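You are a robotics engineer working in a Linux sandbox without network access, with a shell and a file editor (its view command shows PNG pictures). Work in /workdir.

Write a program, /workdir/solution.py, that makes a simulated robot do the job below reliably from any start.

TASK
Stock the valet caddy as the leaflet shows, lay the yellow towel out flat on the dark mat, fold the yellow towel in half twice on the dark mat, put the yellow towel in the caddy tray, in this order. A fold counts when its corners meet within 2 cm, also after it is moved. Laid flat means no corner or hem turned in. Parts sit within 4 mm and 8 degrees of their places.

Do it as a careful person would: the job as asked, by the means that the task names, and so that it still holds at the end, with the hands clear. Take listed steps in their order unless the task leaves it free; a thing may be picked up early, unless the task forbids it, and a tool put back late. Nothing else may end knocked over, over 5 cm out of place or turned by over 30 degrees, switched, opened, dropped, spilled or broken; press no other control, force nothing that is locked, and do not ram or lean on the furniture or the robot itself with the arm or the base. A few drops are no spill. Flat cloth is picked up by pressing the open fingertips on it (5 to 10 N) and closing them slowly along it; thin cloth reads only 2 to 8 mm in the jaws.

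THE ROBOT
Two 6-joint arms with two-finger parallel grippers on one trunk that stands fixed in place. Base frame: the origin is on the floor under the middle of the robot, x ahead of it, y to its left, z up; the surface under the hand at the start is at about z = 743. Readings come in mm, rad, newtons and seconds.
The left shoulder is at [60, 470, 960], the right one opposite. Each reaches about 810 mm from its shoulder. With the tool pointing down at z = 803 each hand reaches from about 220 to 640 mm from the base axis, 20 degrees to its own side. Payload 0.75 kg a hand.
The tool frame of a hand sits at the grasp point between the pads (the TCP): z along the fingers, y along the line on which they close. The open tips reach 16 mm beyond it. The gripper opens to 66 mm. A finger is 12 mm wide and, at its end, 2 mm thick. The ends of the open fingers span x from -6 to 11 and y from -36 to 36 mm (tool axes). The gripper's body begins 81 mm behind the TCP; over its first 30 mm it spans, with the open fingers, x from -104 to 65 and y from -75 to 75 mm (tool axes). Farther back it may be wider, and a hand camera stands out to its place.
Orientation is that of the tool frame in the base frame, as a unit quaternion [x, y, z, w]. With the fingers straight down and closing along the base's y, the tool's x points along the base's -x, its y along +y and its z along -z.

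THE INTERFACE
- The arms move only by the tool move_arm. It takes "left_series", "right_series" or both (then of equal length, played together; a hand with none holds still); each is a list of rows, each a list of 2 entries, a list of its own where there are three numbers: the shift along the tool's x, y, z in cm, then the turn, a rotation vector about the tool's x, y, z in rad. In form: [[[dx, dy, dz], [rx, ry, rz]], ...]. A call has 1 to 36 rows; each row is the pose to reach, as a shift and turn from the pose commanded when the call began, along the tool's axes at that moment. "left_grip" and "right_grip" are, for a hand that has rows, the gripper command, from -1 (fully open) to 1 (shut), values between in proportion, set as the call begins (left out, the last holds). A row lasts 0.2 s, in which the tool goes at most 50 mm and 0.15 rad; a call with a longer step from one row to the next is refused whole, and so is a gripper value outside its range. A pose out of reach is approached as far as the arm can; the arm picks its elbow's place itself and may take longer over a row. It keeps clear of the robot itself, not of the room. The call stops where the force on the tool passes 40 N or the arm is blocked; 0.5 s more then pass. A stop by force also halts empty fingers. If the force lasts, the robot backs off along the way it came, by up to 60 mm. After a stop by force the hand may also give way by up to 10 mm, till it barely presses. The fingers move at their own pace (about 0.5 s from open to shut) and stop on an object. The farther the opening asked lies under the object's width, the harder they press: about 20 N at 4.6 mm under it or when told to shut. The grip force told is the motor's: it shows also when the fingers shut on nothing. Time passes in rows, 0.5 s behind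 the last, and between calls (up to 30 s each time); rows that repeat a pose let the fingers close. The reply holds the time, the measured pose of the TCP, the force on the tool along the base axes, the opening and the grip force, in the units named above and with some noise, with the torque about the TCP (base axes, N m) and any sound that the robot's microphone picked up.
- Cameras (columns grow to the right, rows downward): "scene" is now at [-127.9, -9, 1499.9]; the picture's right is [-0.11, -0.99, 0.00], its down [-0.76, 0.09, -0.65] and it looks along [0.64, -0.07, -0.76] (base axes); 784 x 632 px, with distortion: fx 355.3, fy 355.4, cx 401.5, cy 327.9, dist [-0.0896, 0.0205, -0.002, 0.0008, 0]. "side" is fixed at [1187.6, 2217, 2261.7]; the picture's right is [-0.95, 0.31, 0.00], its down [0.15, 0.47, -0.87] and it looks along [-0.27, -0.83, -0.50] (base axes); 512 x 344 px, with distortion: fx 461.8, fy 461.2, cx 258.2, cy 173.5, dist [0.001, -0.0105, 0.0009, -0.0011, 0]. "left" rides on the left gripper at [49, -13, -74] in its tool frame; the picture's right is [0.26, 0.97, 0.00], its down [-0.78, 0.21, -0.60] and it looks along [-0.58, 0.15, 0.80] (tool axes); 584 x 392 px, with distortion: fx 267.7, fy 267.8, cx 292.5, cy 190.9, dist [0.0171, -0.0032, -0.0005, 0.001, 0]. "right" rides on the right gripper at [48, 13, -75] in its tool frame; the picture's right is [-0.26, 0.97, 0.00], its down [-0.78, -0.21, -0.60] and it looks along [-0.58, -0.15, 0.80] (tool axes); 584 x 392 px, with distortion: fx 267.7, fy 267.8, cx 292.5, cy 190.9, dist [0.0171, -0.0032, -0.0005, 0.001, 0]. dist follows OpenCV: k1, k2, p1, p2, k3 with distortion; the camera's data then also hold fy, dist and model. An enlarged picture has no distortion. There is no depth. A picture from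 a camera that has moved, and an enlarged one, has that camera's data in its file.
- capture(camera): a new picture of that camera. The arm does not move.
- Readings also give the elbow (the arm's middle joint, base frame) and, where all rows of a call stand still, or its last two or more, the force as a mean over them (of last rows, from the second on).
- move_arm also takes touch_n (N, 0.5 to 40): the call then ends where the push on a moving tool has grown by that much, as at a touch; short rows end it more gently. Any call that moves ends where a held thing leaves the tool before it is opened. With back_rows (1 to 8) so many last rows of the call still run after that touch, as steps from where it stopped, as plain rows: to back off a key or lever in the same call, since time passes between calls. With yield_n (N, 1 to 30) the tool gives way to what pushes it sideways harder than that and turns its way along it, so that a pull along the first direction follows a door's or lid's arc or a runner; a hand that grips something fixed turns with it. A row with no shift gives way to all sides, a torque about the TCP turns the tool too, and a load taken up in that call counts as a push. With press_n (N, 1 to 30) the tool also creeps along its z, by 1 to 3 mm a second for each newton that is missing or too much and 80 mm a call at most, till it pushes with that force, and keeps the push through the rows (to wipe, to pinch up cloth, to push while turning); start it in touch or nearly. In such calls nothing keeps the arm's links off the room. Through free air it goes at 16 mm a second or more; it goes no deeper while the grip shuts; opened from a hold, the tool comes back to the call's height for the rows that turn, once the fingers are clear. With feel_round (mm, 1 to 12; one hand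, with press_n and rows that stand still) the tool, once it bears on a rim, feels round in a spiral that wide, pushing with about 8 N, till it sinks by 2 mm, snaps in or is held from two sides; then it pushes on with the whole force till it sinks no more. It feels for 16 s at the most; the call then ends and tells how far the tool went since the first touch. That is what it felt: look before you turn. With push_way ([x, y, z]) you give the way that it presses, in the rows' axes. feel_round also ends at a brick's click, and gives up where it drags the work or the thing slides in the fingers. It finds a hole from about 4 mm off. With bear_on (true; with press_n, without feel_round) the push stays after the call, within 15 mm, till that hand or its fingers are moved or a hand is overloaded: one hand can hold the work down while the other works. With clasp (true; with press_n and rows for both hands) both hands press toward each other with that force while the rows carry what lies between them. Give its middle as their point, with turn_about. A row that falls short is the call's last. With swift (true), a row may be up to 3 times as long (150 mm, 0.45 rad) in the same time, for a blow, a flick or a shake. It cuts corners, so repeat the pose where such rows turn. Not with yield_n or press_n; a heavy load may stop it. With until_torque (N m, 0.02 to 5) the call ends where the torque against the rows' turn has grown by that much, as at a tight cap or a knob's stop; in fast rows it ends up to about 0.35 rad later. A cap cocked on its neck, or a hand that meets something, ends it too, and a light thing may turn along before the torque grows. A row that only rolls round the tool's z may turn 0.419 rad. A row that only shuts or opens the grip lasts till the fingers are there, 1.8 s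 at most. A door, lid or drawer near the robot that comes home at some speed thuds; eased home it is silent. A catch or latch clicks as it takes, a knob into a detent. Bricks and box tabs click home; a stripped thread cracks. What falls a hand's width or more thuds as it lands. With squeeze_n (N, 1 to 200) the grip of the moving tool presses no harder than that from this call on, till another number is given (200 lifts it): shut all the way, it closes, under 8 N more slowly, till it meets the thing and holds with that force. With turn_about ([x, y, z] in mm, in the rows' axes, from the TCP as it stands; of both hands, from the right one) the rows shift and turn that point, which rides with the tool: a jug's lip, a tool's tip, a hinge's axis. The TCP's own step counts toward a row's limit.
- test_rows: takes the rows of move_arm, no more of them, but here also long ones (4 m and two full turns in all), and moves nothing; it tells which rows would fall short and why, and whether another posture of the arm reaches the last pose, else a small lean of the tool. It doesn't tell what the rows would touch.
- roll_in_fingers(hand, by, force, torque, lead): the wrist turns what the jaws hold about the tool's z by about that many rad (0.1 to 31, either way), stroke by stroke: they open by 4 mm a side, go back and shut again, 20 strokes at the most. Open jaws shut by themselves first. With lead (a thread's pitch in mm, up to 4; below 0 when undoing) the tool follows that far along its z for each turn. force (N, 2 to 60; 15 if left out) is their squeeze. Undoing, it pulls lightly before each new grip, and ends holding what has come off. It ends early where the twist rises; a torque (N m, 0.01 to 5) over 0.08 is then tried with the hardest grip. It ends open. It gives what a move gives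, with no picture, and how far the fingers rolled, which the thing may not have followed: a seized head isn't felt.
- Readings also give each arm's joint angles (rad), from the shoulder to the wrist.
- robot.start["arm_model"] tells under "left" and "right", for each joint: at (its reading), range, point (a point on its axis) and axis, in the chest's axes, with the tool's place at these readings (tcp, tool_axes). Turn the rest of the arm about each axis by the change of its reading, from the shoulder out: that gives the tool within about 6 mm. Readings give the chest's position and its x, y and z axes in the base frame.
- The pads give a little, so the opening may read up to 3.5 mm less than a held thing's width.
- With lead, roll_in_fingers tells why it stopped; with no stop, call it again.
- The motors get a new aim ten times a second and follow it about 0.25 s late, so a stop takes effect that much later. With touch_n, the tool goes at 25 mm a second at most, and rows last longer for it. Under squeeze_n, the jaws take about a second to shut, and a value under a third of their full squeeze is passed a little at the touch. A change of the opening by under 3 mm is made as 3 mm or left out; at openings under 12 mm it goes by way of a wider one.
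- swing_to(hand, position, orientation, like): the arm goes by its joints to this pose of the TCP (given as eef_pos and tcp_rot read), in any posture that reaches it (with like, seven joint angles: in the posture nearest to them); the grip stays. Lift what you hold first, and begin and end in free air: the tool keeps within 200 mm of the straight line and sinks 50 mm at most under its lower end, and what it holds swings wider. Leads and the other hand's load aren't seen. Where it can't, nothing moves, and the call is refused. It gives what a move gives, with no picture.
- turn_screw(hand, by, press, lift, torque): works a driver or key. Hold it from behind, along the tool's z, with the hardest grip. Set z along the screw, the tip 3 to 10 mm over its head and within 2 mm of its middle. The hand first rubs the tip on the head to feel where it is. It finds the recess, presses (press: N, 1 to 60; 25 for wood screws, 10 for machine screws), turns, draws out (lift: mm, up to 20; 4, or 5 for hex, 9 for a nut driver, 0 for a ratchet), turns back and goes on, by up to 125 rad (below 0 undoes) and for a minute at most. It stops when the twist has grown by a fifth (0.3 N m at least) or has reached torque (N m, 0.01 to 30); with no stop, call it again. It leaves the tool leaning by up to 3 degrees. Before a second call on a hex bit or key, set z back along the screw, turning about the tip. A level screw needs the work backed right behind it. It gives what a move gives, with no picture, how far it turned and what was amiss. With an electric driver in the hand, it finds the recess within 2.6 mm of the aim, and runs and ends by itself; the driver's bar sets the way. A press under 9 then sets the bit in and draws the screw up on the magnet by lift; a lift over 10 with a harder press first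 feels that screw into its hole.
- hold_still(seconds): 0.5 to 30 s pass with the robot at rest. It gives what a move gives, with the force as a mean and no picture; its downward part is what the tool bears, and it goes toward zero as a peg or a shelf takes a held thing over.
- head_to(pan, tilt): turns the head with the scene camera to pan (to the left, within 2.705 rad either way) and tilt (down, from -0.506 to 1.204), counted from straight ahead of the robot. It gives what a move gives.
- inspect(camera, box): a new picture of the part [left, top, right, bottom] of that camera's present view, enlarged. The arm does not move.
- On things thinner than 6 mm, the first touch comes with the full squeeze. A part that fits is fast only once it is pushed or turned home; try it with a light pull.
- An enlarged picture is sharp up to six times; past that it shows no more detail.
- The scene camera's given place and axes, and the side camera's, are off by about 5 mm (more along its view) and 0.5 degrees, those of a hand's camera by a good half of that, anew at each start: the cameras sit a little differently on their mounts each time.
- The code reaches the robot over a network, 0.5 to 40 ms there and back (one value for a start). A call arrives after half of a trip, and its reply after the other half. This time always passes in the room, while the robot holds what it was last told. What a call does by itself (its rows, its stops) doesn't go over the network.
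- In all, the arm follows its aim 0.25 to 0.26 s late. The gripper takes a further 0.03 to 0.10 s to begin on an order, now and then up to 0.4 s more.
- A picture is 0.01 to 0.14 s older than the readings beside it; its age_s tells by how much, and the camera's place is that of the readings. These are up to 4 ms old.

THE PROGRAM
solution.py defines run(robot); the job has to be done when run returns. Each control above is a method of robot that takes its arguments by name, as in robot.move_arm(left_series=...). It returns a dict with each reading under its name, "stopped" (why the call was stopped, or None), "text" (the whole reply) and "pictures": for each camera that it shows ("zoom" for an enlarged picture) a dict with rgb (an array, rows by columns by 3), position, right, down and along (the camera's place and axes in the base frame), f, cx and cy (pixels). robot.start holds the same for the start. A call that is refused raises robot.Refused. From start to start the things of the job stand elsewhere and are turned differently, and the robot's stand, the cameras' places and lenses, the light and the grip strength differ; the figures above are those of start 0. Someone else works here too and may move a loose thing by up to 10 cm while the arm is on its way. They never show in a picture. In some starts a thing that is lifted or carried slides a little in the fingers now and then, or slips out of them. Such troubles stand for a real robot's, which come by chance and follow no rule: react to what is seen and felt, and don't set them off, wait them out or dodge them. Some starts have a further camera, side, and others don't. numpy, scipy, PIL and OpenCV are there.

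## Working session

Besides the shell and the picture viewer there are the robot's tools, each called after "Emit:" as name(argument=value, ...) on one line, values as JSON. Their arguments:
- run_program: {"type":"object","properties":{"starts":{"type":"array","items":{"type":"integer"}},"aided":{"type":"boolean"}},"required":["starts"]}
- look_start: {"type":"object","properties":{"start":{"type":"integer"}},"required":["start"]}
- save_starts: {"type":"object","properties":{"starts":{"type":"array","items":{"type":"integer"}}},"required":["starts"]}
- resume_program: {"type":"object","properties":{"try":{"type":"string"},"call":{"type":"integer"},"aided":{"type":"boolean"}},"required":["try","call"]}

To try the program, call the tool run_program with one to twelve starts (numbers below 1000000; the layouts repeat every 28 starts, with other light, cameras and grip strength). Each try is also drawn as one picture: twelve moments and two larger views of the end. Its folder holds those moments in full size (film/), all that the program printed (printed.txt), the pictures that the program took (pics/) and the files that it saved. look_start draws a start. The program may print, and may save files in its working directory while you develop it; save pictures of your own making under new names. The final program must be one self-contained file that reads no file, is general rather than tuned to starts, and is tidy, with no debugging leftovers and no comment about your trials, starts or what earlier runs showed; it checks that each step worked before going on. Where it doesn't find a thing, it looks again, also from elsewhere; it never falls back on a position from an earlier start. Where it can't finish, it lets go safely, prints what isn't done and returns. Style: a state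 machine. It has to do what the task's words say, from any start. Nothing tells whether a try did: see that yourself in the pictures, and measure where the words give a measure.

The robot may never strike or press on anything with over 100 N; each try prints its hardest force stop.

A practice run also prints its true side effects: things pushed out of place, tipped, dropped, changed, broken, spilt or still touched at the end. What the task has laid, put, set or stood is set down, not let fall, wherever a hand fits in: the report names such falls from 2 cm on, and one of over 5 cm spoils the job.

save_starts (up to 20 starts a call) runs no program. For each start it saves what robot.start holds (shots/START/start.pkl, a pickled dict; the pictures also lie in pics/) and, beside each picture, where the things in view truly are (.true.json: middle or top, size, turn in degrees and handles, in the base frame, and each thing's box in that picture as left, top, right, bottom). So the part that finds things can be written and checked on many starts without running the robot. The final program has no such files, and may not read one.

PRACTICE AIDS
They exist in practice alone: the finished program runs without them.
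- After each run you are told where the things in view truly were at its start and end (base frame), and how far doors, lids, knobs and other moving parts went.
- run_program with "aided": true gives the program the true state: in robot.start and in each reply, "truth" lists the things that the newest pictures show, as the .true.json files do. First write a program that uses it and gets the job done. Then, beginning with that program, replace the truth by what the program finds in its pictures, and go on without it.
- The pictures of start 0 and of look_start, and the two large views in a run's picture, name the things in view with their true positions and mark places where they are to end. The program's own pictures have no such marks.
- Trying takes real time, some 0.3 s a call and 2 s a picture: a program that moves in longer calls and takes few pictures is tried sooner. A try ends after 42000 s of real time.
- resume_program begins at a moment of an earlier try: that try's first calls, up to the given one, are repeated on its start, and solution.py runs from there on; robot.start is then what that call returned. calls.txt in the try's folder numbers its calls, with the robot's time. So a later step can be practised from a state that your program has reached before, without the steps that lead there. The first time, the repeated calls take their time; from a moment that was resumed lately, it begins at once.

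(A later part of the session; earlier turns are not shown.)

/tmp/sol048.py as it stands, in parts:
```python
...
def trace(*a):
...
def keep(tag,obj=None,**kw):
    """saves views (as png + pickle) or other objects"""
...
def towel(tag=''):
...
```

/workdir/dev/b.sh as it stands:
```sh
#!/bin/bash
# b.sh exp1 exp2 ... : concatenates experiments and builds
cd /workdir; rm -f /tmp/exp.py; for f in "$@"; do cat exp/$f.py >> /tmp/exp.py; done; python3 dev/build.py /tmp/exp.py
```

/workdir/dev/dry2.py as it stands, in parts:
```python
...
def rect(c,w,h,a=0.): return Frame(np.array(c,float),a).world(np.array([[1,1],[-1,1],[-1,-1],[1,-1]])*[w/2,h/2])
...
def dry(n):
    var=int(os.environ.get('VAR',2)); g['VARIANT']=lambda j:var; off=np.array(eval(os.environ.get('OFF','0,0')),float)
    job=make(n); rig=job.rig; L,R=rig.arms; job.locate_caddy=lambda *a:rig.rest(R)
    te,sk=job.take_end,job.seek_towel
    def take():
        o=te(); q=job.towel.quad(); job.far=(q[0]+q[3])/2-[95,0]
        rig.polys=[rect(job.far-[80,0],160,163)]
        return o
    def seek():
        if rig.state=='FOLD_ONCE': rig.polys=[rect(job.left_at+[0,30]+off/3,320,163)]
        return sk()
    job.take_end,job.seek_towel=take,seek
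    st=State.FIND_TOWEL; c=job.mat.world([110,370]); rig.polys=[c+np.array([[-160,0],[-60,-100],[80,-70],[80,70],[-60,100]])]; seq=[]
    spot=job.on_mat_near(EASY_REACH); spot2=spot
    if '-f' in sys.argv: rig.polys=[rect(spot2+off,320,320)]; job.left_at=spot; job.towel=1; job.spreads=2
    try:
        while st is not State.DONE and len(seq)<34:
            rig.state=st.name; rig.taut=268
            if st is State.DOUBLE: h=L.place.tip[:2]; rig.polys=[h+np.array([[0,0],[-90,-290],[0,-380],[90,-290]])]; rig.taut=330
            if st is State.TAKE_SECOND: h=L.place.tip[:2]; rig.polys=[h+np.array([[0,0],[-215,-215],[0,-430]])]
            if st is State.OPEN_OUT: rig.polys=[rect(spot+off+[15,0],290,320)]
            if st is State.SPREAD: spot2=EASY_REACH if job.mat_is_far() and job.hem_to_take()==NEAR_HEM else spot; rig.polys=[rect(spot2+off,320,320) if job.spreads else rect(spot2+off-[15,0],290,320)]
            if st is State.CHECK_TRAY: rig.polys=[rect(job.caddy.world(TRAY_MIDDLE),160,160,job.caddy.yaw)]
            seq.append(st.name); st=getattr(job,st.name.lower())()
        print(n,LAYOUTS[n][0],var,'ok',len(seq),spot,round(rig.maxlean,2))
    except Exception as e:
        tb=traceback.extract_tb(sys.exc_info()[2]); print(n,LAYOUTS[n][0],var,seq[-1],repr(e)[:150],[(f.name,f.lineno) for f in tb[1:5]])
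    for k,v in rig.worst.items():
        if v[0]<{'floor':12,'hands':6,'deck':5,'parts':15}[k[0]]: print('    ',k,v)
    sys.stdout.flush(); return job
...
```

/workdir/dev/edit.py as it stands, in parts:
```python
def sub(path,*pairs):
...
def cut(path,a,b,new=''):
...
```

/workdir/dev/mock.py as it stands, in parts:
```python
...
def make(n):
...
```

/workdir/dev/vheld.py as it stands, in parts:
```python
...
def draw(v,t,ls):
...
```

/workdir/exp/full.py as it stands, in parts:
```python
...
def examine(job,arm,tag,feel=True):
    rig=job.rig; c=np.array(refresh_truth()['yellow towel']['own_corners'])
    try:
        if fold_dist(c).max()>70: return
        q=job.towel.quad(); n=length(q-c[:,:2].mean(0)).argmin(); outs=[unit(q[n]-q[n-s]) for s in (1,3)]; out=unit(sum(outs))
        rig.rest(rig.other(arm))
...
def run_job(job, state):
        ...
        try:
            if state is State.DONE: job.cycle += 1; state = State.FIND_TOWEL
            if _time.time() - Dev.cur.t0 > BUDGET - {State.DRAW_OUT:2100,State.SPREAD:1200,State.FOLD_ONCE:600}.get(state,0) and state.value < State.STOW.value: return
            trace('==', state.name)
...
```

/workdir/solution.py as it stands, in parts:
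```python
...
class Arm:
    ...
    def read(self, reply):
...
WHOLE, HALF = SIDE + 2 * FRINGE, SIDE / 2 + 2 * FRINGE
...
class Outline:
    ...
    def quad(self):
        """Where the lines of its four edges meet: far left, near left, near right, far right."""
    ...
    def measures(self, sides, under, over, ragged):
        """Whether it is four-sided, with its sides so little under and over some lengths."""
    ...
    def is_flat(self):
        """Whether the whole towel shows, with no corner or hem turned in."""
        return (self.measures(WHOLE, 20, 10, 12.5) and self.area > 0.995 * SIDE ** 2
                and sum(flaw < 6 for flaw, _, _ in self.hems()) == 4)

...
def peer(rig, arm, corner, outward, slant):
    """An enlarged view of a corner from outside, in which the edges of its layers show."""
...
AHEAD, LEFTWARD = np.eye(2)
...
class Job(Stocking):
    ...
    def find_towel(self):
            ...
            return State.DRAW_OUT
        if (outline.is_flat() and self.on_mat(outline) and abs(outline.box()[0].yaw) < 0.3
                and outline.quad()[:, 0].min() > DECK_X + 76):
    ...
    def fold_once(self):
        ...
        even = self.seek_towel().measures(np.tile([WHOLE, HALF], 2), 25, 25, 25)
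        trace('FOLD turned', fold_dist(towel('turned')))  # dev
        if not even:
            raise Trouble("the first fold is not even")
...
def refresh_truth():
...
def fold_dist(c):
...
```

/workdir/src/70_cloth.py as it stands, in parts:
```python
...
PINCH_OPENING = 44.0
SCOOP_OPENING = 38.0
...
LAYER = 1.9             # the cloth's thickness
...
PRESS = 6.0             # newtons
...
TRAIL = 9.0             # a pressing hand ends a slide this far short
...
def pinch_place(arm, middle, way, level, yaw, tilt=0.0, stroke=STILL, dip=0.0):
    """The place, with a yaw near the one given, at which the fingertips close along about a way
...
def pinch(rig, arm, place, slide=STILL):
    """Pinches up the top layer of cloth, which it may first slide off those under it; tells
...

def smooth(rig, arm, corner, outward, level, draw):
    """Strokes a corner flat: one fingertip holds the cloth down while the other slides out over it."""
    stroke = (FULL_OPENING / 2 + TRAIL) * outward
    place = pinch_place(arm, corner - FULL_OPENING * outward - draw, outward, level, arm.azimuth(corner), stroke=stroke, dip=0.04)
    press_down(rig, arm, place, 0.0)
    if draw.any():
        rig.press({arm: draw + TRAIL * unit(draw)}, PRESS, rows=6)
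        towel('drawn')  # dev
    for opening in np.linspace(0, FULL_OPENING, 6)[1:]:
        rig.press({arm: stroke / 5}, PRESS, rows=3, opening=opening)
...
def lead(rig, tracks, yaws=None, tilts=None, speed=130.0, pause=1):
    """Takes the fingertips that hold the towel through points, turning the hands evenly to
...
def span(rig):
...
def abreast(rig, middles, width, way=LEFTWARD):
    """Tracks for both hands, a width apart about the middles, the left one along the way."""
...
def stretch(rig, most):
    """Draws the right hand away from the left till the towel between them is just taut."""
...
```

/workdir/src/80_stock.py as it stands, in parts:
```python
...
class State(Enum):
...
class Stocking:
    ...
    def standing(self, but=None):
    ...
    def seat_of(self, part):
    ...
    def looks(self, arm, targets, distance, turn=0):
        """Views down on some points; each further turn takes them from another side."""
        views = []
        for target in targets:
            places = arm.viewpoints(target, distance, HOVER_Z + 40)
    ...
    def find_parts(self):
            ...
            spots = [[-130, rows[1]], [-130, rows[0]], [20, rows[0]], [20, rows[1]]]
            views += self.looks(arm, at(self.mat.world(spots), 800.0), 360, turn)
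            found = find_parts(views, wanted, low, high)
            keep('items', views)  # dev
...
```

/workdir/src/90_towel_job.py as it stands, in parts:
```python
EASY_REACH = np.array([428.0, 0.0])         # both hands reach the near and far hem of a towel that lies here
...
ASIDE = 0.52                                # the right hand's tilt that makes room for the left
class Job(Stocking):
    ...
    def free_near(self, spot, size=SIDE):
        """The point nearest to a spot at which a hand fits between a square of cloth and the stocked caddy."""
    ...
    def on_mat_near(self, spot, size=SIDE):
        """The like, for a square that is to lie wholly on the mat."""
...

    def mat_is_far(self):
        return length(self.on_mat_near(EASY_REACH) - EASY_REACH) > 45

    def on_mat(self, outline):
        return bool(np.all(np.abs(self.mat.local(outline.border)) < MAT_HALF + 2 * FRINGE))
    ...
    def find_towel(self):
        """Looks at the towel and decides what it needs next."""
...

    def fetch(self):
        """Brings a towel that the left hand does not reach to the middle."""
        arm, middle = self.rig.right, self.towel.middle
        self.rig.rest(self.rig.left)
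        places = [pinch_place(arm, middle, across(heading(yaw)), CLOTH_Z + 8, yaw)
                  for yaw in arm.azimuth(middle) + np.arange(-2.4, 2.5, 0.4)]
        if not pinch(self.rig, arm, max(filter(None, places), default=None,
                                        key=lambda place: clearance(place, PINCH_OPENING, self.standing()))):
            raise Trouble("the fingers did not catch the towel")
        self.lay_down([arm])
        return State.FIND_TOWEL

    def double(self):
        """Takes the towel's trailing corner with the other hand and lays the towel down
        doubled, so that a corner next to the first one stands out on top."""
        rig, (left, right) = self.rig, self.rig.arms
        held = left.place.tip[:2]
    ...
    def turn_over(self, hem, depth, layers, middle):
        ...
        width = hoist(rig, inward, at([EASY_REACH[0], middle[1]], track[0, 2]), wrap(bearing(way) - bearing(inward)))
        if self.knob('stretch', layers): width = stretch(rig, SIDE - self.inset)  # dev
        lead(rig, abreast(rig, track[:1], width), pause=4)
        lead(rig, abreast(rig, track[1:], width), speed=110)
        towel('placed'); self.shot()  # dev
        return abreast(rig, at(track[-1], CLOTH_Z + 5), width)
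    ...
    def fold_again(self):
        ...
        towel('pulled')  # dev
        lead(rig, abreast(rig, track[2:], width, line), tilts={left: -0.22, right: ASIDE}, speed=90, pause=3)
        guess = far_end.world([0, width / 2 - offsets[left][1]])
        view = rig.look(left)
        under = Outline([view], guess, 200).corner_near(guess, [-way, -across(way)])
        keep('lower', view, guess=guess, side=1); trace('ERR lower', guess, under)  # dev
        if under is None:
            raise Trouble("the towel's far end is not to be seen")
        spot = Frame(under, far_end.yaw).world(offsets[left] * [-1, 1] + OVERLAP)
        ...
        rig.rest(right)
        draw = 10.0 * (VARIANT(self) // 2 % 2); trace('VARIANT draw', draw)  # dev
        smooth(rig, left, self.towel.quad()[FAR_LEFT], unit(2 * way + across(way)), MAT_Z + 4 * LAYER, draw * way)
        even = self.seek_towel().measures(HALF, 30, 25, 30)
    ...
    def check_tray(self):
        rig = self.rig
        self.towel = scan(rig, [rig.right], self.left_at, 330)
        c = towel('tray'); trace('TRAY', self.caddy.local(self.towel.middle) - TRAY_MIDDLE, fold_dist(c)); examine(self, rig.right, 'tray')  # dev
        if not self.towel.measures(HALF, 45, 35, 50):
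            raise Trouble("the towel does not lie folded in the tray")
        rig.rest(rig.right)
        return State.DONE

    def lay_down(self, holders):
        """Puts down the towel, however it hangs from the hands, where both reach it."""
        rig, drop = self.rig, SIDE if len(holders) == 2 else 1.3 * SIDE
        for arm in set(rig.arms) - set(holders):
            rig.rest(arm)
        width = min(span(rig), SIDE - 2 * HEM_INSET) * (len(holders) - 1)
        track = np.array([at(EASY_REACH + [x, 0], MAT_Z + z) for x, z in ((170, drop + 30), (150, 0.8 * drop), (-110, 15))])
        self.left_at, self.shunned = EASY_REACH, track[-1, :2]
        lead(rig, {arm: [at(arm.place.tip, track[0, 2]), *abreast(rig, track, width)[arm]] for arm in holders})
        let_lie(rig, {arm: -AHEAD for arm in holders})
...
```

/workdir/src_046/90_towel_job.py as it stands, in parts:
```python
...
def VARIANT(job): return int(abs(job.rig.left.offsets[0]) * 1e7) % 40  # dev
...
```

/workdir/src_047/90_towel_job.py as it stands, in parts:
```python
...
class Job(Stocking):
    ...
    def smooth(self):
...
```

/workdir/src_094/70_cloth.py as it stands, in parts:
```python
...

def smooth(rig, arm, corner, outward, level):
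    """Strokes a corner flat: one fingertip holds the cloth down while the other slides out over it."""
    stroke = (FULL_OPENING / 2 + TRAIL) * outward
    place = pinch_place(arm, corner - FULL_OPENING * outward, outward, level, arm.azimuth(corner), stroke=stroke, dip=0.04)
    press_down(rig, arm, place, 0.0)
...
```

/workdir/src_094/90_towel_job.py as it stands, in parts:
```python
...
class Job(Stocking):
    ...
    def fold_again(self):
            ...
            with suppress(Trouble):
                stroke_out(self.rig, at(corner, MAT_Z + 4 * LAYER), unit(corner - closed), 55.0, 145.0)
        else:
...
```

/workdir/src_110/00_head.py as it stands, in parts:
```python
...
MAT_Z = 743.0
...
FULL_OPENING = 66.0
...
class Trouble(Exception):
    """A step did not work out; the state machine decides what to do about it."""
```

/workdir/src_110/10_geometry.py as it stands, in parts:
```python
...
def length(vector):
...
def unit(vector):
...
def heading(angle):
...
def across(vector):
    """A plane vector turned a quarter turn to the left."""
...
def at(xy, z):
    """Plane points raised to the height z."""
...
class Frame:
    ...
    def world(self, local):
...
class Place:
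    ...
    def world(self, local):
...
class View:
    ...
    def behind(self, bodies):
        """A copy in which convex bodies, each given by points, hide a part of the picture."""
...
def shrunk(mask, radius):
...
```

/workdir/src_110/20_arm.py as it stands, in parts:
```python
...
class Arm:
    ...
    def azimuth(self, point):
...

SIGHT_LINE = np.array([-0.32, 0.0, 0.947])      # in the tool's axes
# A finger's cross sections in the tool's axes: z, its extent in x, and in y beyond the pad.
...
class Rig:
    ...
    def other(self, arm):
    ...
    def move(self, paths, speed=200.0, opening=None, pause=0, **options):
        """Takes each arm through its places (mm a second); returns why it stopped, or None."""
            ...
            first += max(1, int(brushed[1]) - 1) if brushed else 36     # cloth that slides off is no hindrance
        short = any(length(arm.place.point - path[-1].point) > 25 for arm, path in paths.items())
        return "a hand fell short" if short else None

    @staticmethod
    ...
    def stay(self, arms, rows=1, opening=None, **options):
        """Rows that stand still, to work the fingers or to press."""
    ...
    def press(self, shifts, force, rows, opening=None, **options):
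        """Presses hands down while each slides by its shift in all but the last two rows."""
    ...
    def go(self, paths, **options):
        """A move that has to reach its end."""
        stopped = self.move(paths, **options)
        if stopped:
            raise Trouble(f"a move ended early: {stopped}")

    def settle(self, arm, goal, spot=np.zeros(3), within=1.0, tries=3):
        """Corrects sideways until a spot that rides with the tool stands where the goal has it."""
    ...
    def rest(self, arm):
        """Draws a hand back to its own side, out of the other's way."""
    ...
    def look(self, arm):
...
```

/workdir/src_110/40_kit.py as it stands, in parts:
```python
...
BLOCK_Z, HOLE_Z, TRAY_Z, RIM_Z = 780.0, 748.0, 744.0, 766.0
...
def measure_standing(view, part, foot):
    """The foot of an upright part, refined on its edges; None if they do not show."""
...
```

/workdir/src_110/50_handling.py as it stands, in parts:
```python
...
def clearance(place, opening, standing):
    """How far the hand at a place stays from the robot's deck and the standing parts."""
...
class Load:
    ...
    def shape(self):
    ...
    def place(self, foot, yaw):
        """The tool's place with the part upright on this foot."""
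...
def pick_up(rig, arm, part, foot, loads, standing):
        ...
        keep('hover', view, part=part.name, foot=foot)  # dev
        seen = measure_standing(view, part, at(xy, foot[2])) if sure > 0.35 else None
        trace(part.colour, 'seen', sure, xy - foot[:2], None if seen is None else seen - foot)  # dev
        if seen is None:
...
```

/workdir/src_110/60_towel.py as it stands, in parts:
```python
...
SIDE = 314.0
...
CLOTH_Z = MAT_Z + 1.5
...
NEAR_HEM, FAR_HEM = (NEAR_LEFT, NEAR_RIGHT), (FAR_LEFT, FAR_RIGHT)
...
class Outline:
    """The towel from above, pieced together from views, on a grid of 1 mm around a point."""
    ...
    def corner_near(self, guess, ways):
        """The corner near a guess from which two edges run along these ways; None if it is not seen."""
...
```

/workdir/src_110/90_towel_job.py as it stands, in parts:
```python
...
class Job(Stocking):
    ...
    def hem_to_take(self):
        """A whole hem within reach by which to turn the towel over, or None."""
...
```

View /workdir/view/a.png

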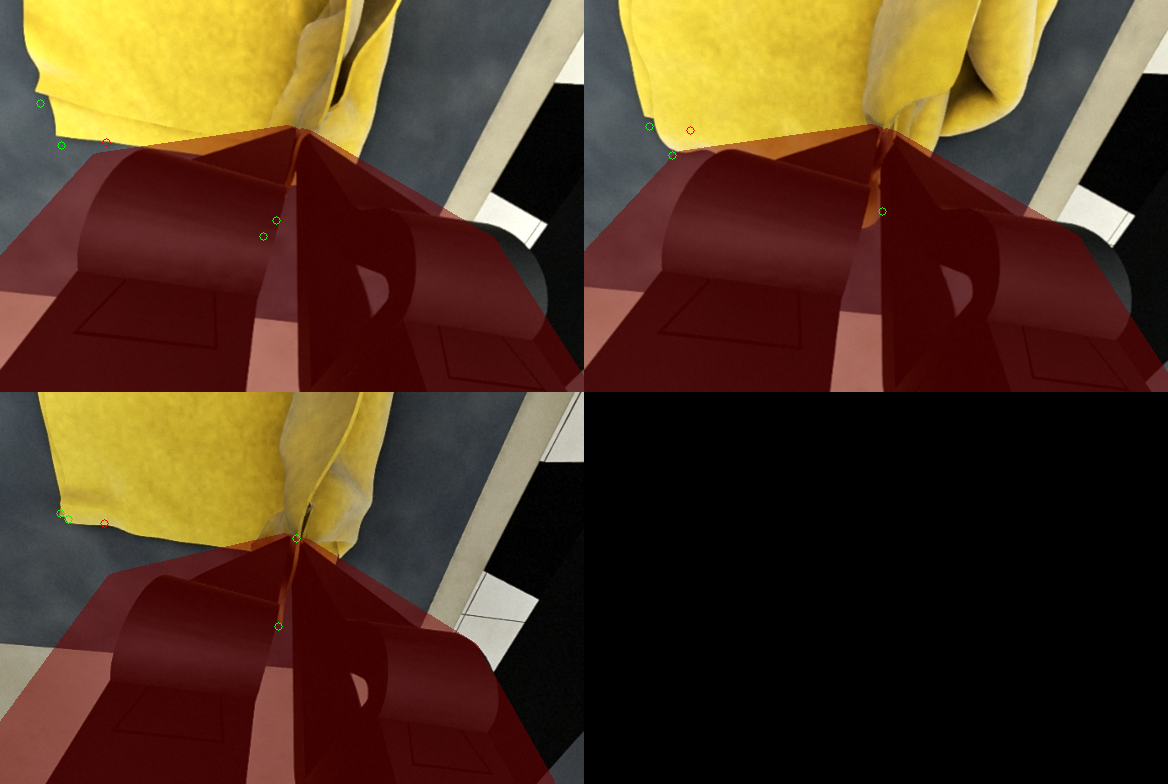

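```bash
cd /workdir; cp -r src src_112; cat > /tmp/e.py <<'E'
import sys; sys.path.insert(0,'dev')
from edit import *
H='/workdir/src/50_handling.py'
sub(H,("""        seen = measure_standing(view, part, at(xy, foot[2])) if sure > 0.35 else None
""","""        least = 0.18 if length(xy - foot[:2]) < 10 else 0.35
        seen = measure_standing(view, part, at(xy, foot[2])) if sure > least else None
"""))
sub(S,("""        views = []
        for arm, rows, least in""","""        holes = [at(self.seat_of(part)[:2] + part.shape.radius * heading(np.arange(7)), BLOCK_Z) for part in wanted]
        views = []
        for arm, rows, least in"""),
("""            views += self.looks(arm, at(self.mat.world(spots), 800.0), 360, turn)
""","""            views += [view.behind(holes) for view in self.looks(arm, at(self.mat.world(spots), 800.0), 360, turn)]
"""))
sub(A,("""        short = any(length(arm.place.point - path[-1].point) > 25 for arm, path in paths.items())
        return "a hand fell short" if short else None
""","""        short = any(length(arm.place.point - path[-1].point) > 25 for arm, path in paths.items())
        return FELL_SHORT if short else None
"""),
("""        stopped = self.move(paths, **options)
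        if stopped:
""","""        stopped = self.move(paths, **options)
        if stopped == FELL_SHORT:       # as after pressing, which leaves the command deep under the hand
            stopped = self.move({arm: path[-1] if isinstance(path, list) else path for arm, path in paths.items()}, **options)
        if stopped:
"""),
("SIGHT_LINE = np","FELL_SHORT = \"a hand fell short\"\nSIGHT_LINE = np"))
sub(C,("def smooth(rig, arm, corner, outward, level, draw):","def smooth(rig, arm, corner, outward, level):"),
("corner - FULL_OPENING * outward - draw,","corner - FULL_OPENING * outward,"),
("""    if draw.any():
        rig.press({arm: draw + TRAIL * unit(draw)}, PRESS, rows=6)
        towel('drawn')  # dev
""",""))
sub(J,("""    def mat_is_far(self):
        return length(self.on_mat_near(EASY_REACH) - EASY_REACH) > 45

""",""),
("""        if self.knob('stretch', layers): width = stretch(rig, SIDE - self.inset)  # dev
""","""        if hem == FAR_HEM:
            width = stretch(rig, SIDE - self.inset)
"""),
("towel('placed'); self.shot()  # dev","towel('laid')  # dev"),
("""        draw = 10.0 * (VARIANT(self) // 2 % 2); trace('VARIANT draw', draw)  # dev
""",""),(", MAT_Z + 4 * LAYER, draw * way)",", MAT_Z + 4 * LAYER)"),
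("""        lead(rig, abreast(rig, track[2:], width, line), tilts={left: -0.22, right: ASIDE}, speed=90, pause=3)
        guess = far_end.world([0, width / 2 - offsets[left][1]])
        view = rig.look(left)
        under = Outline([view], guess, 200).corner_near(guess, [-way, -across(way)])
        keep('lower', view, guess=guess, side=1); trace('ERR lower', guess, under)  # dev
        if under is None:
""","""        guess = far_end.world([25, width / 2 - offsets[left][1]])
        for tilt, stops in ((-0.22, track[2:]), (-0.36, [track[-1] + at(15 * across(way), 0.0)])):
            lead(rig, abreast(rig, stops, width, line), tilts={left: tilt, right: ASIDE}, speed=90, pause=3)
            view = rig.look(left)
            under = Outline([view], guess, 200).corner_near(guess, [-way, -across(way)])
            keep('lower', view, guess=guess, side=1); trace('ERR lower', guess, under)  # dev
            if under is not None:
                break
        else:
"""),
("""        rig, drop = self.rig, SIDE if len(holders) == 2 else 1.3 * SIDE
        for arm in set(rig.arms) - set(holders):
            rig.rest(arm)
""","""        rig = self.rig
        if len(holders) == 2 and span(rig) < 200:
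            rig.stay([holders.pop()], 3, opening=SCOOP_OPENING)
        for arm in set(rig.arms) - set(holders):
            rig.rest(arm)
        drop = SIDE if len(holders) == 2 else 1.3 * SIDE
        yaws = {arm: np.clip(arm.place.yaw, *arm.azimuth(EASY_REACH) + np.array([-2.0, 2.0])) for arm in holders}
"""),
("*abreast(rig, track, width)[arm]] for arm in holders})","*abreast(rig, track, width)[arm]] for arm in holders}, yaws)"))
cut(J,"    def fetch(self):","    def double(self):",'''    def fetch(self):
        """Brings a towel whose corners the left hand does not reach to the middle."""
        rig, outline = self.rig, self.towel
        points = outline.low + np.argwhere(shrunk(outline.mask, 28))
        arm = min(rig.arms, key=lambda arm: length(outline.middle - arm.shoulder[:2]))
        middle = min(points, key=lambda point: length(point - outline.middle) + 5 * max(length(point - arm.shoulder[:2]), 560))
        rig.rest(rig.other(arm))
        places = [pinch_place(arm, middle, across(heading(yaw)), CLOTH_Z + 8, yaw)
                  for yaw in arm.azimuth(middle) + np.arange(-2.4, 2.5, 0.4)]
        if not pinch(rig, arm, max(filter(None, places), default=None,
                                   key=lambda place: clearance(place, PINCH_OPENING, self.standing()))):
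            raise Trouble("the fingers did not catch the towel")
        self.lay_down([arm])
        return State.FIND_TOWEL

''')
E
python3 /tmp/e.py; cat dev/edit.py; grep -n "def double" -B3 src/90_towel_job.py
grep -n "TROUBLE\|TOWEL\|== " runs/110_start256/log.txt | sed -n '/DRAW_OUT/,$p' | cut -c1-210 | awk '/TROUBLE/{n++} n<4' | tail -14
```

```text
def sub(path,*pairs):
    s=open(path).read()
    for a,b in pairs:
        assert s.count(a)==1,(path,a,s.count(a))
        s=s.replace(a,b)
    open(path,'w').write(s)
def between(path,first,last,text):
    s=open(path).read(); a=s.index(first); b=s.index(last,a) if last else len(s)
    open(path,'w').write(s[:a]+text+s[b:])
def cut(path,a,b,new=''):
    s=open(path).read(); i=s.index(a); j=s.index(b,i); open(path,'w').write(s[:i]+new+s[j:])
C='/workdir/src/70_cloth.py'; J='/workdir/src/90_towel_job.py'; T='/workdir/src/60_towel.py'; S='/workdir/src/80_stock.py'; A='/workdir/src/20_arm.py'
105-        self.lay_down([arm])
106-        return State.FIND_TOWEL
107-
108:    def double(self):
519:[717 1260s 2651r] == OPEN_OUT
526:[727 1280s 2718r] TOWEL laid2 [[320.0,88.0,754.0],[322.0,-225.0,744.0],[596.0,-234.0,748.0],[589.0,72.0,744.0]] open 0.84 top 778.00 {}
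534:[735 1292s 2769r] == FIND_TOWEL
536:[750 1325s 2803r] TOWEL scan [[279.0,87.0,744.0],[271.0,-216.0,749.0],[583.0,-239.0,744.0],[587.0,69.0,744.0]] open 0.95 top 758.00 {}
539:[750 1325s 2803r] == SPREAD
557:[775 1374s 2959r] TOWEL placed [[538.0,147.0,749.0],[535.0,-119.0,759.0],[276.0,-162.0,745.0],[311.0,132.0,741.0]] open 0.87 top 764.00 {}
561:[780 1381s 2979r] == FIND_TOWEL
563:[795 1416s 3016r] TOWEL scan [[607.0,155.0,756.0],[608.0,-142.0,756.0],[296.0,-159.0,745.0],[307.0,141.0,741.0]] open 0.94 top 758.00 {}
566:[795 1416s 3016r] == SPREAD
583:[817 1459s 3116r] TROUBLE the left hand does not reach [427.  19. 940.]
584:[817 1459s 3116r] TROUBLE letting go the left hand does not reach [354.  89. 808.]
585:[818 1462s 3123r] == FIND_TOWEL
587:[828 1484s 3144r] TOWEL scan [[613.0,100.0,749.0],[646.0,-192.0,772.0],[669.0,-229.0,746.0],[678.0,54.0,759.0]] open 0.24 top 783.00 {}
589:[828 1484s 3144r] == DRAW_OUT
```

```bash
cd /workdir; cat > /tmp/e.py <<'E'
import sys; sys.path.insert(0,'dev')
from edit import *
sub(J,("""        points = outline.low + np.argwhere(shrunk(outline.mask, 28))
""","""        points = outline.border + 35 * unit(outline.middle - outline.border)
"""),
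("""        middle = min(points, key=lambda point: length(point - outline.middle) + 5 * max(length(point - arm.shoulder[:2]), 560))
""","""        middle = min([outline.middle, *points], key=lambda point: max(length(point - arm.shoulder[:2]), 580))
"""))
sub('/workdir/dev/dry2.py',("""            if st is State.SPREAD: spot2=EASY_REACH if job.mat_is_far() and job.hem_to_take()==NEAR_HEM else spot; rig.polys=[rect(spot2+off,320,320) if job.spreads else rect(spot2+off-[15,0],290,320)]
""","""            if st is State.SPREAD: rig.polys=[rect(job.free_near(EASY_REACH-[15,0])+off-[5,0],297,320)]
            if st is State.TURN_BACK: rig.polys=[rect(spot+off,320,320)]
"""),("job.far=(q[0]+q[3])/2-[95,0]","job.far=(q[0]+q[3])/2-[70,0]"))
E
python3 /tmp/e.py; cd dev; cat > t1.py <<'E'
from dry2 import *
for n,c in ((4,[640,-60]),(0,[620,40]),(22,[560,300]),(5,[350,-450]),(5,[600,-330])):
    job=make(n); rig=job.rig; rig.polys=[rect(c,110,300)]; job.left_at=np.array(c,float); job.towel=1
    try: job.find_towel(); print(n,c,job.fetch(),{k:v[0] for k,v in rig.worst.items()})
    except Exception as e: print(n,c,repr(e))
E
(python3 t1.py &  echo 0 5 1 4 6 19 3 22 | xargs -n4 -P2 python3 dry2.py; wait) 2>&1 | cut -c1-250
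```

```text
4 [640, -60] State.FIND_TOWEL {('hands', ''): 125, ('floor', ''): 40, ('deck', ''): 21, ('parts', ''): 185}
0 [620, 40] State.FIND_TOWEL {('hands', ''): 126, ('floor', ''): 38, ('deck', ''): 56}
22 [560, 300] State.FIND_TOWEL {('hands', ''): 126, ('floor', ''): 42, ('deck', ''): 51}
5 [350, -450] State.FIND_TOWEL {('hands', ''): 125, ('floor', ''): 42, ('deck', ''): 47, ('parts', ''): 68}
5 [600, -330] State.FIND_TOWEL {('hands', ''): 125, ('floor', ''): 42, ('deck', ''): 45, ('parts', ''): 28}
6 [435.0, 40.0] 2 ok 14 [428.   1.] 1.05
     ('parts', 'STOW') (11, ('right', [457.0, -403.0, 786.0], 1.94, [-0.0, 0.0]))
0 [485.0, -110.0] 2 ok 14 [451. -71.] 1.25
19 [435.0, -10.0] 2 ok 14 [428.   0.] 1.15
5 [485.0, -160.0] 2 ok 14 [ 451. -121.] 1.25
3 [385.0, -10.0] 2 ok 14 [419.   0.] 1.15
     ('parts', 'STOW') (11, ('right', [378.0, -418.0, 786.0], 1.47, [0.0, -0.0]))
1 [435.0, -60.0] 2 ok 14 [428. -21.] 1.15
22 [385.0, 40.0] 2 ok 14 [419.   1.] 1.05
4 [435.0, -110.0] 2 ok 14 [428. -71.] 1.15
```

```bash
cd /workdir; grep -h "measures\|TOWEL" runs/112_start230/log.txt | cut -c1-170; grep -h -B1 "== FOLD_ONCE" runs/110_*/log.txt runs/094_*/log.txt | grep measures | cut -c1-150; cat dev/sq.py
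```

```text
[488 789s 116r] TOWEL placed [[247.0,152.0,744.0],[257.0,-159.0,744.0],[541.0,-156.0,744.0],[539.0,156.0,744.0]] open 0.93 top 762.00 {}
[507 814s 169r] TOWEL scan [[277.0,159.0,744.0],[279.0,-155.0,744.0],[578.0,-151.0,756.0],[578.0,152.0,757.0]] open 0.95 top 757.00 {}
[507 814s 169r] measures [426.8,0.4] -0.00 [-9.7,0.2,-14.8,-3.5] rag 9.79 area 1.00
[507 814s 169r] measures [426.8,0.4] -0.00 [-9.7,0.2,-14.8,-3.5] rag 9.79 area 1.00
[507 814s 169r] measures [426.8,0.4] -0.00 [-9.7,0.2,-14.8,-3.5] rag 9.79 area 1.00
[536 865s 280r] TOWEL placed [[579.0,154.0,750.0],[571.0,-157.0,755.0],[281.0,-157.0,766.0],[284.0,158.0,768.0]] open 0.94 top 768.00 {}
[549 890s 308r] TOWEL scan [[579.0,154.0,750.0],[570.0,-157.0,756.0],[263.0,-148.0,744.0],[266.0,160.0,744.0]] open 1.00 top 756.00 {}
[549 890s 308r] measures [423.2,-0.6] -0.01 [1.02,-2.7,-3.4,-0.25] rag 8.05 area 1.04
[549 890s 308r] measures [423.2,-0.6] -0.01 [1.02,-2.7,-3.4,-0.25] rag 8.05 area 1.04
[555 899s 318r] TOWEL before [[579.0,154.0,750.0],[570.0,-157.0,756.0],[263.0,-148.0,744.0],[266.0,160.0,744.0]] open 1.00 top 756.00 {}
[570 931s 409r] TOWEL hung [[286.0,52.0,769.0],[578.0,12.0,780.0],[575.0,3.0,775.0],[299.0,37.0,766.0]] open 0.10 top 929.00 {}
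[579 951s 449r] measures [426.1,-38.8] 0.01 [-1.5,5.4,-5.1,-5.6] rag 7.42 area 0.53
[580 951s 450r] TOWEL turned [[269.0,35.0,752.0],[579.0,28.0,758.0],[578.0,32.0,747.0],[285.0,34.0,749.0]] open 0.49 top 760.00 {}
[611 1047s 2121r] measures [460.5,-35.8] 0.09 [-5.2,2.9,-7.1,-19.6] rag 7.65 area 1.00
[450 722s 1273r] measures [420.8,1.8] -0.01 [-1.8,3.0,-5.3,-4.5] rag 5.51 area 1.03
[836 1418s 3337r] measures [440.7,-18.0] -0.07 [-6.4,0.8,-2.3,-3.1] rag 9.90 area 1.02
[456 736s 1215r] measures [430.0,14.5] 0.01 [-4.31,-0.74,-4.34,-4.52] rag 4.93 area 1.03
[795 1381s 2720r] measures [424.1,21.1] -0.01 [-1.6,-0.7,-4.4,-5.7] rag 7.01 area 1.03
"""sq.py RUN [starts]: very short sequence of the towel states"""
import sys,re,glob
run=sys.argv[1]; starts=sys.argv[2:] or sorted((d.split('start')[1] for d in glob.glob(f'/workdir/runs/{run}_start*')),key=int)
N=dict(DRAW_OUT='D',DOUBLE='',TAKE_SECOND='',OPEN_OUT='O',IRON='I',SPREAD='S',FOLD_ONCE='F1',TURN_TOWEL='T',FOLD_AGAIN='F2',STOW='ST',CHECK_TRAY='C',FIND_TOWEL='')
for s in starts:
    L=open(f'/workdir/runs/{run}_start{s}/log.txt').read().split('\n'); out=[]; on=False; lk=0
    for l in L:
        m=re.match(r'\[(\d+) (\d+)s (\d+)r\] (.*)',l)
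        if not m: continue
        t=m[4].strip()
        if t=='== FIND_TOWEL': on=True
        if t.startswith('=='):
            st=t[3:]
            if on and N.get(st,st): out.append(N.get(st,st))
        elif t.startswith('TOWEL scan'):
            o=float(t.split('open ')[1].split()[0])
            if o>.55: out.append(f'{m[1]}:{round(o*100)}')
        elif t.startswith('lacks') and st=='FIND_TOWEL' and '-q' not in sys.argv: out[-1]+=re.sub(r'\.0+','',t[6:])
        elif t.startswith('VARIANT laid'): out[-1]+='+-'['-' in t]
        elif re.match('TROUBLE|CRASH',t): out.append('!'+' '.join(t.split()[-3:]))
        elif t=='end': out.append(m[3]+'r')
    print(s,' '.join(out))
```

```bash
cd /workdir; cat > /tmp/e.py <<'E'
import sys; sys.path.insert(0,'dev')
from edit import *
sub(T,("self.measures(WHOLE, 20, 10, 12.5)","self.measures(WHOLE, 13, 10, 12.5)"))
sub(J,("""        trace('FOLD turned', fold_dist(towel('turned')))  # dev
""","""        trace('FOLD turned', fold_dist(towel('turned'))); examine(self, rig.left, 'strip')  # dev
"""),("""        if (outline.is_flat() and self""","""        if (not lipped and outline.is_flat() and self"""))
sub('/workdir/exp/full.py',("""    try:
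        if fold_dist""","""    try:
        if tag=='strip':
            q=job.towel.quad(); rig.rest(rig.right)
            for n in (0,1):
                outs=[unit(q[n]-q[n-s]) for s in (1,3)]; way=unit(LEFTWARD+(.3 if n==0 else -.5)*AHEAD)
                with suppress(Trouble):
                    v=peer(rig,arm,q[n],way,.55); refresh_truth(); keep('peer',v,p=q[n],outward=way,outs=outs,slant=.55,stage=tag)
            return
        if fold_dist"""),("{State.DRAW_OUT:2100,State.SPREAD:1200,","{State.DRAW_OUT:2000,State.SPREAD:1100,"))
sub('/workdir/dev/sq.py',("TURN_TOWEL='T'","TURN_BACK='T'"))
E
python3 /tmp/e.py; dev/b.sh full; python3 -c "import ast;ast.parse(open('solution.py').read())"; python3 -m pyflakes solution.py 2>/dev/null | head; rm -rf src_112; cp -r src src_113
```

```text
(no output)
```

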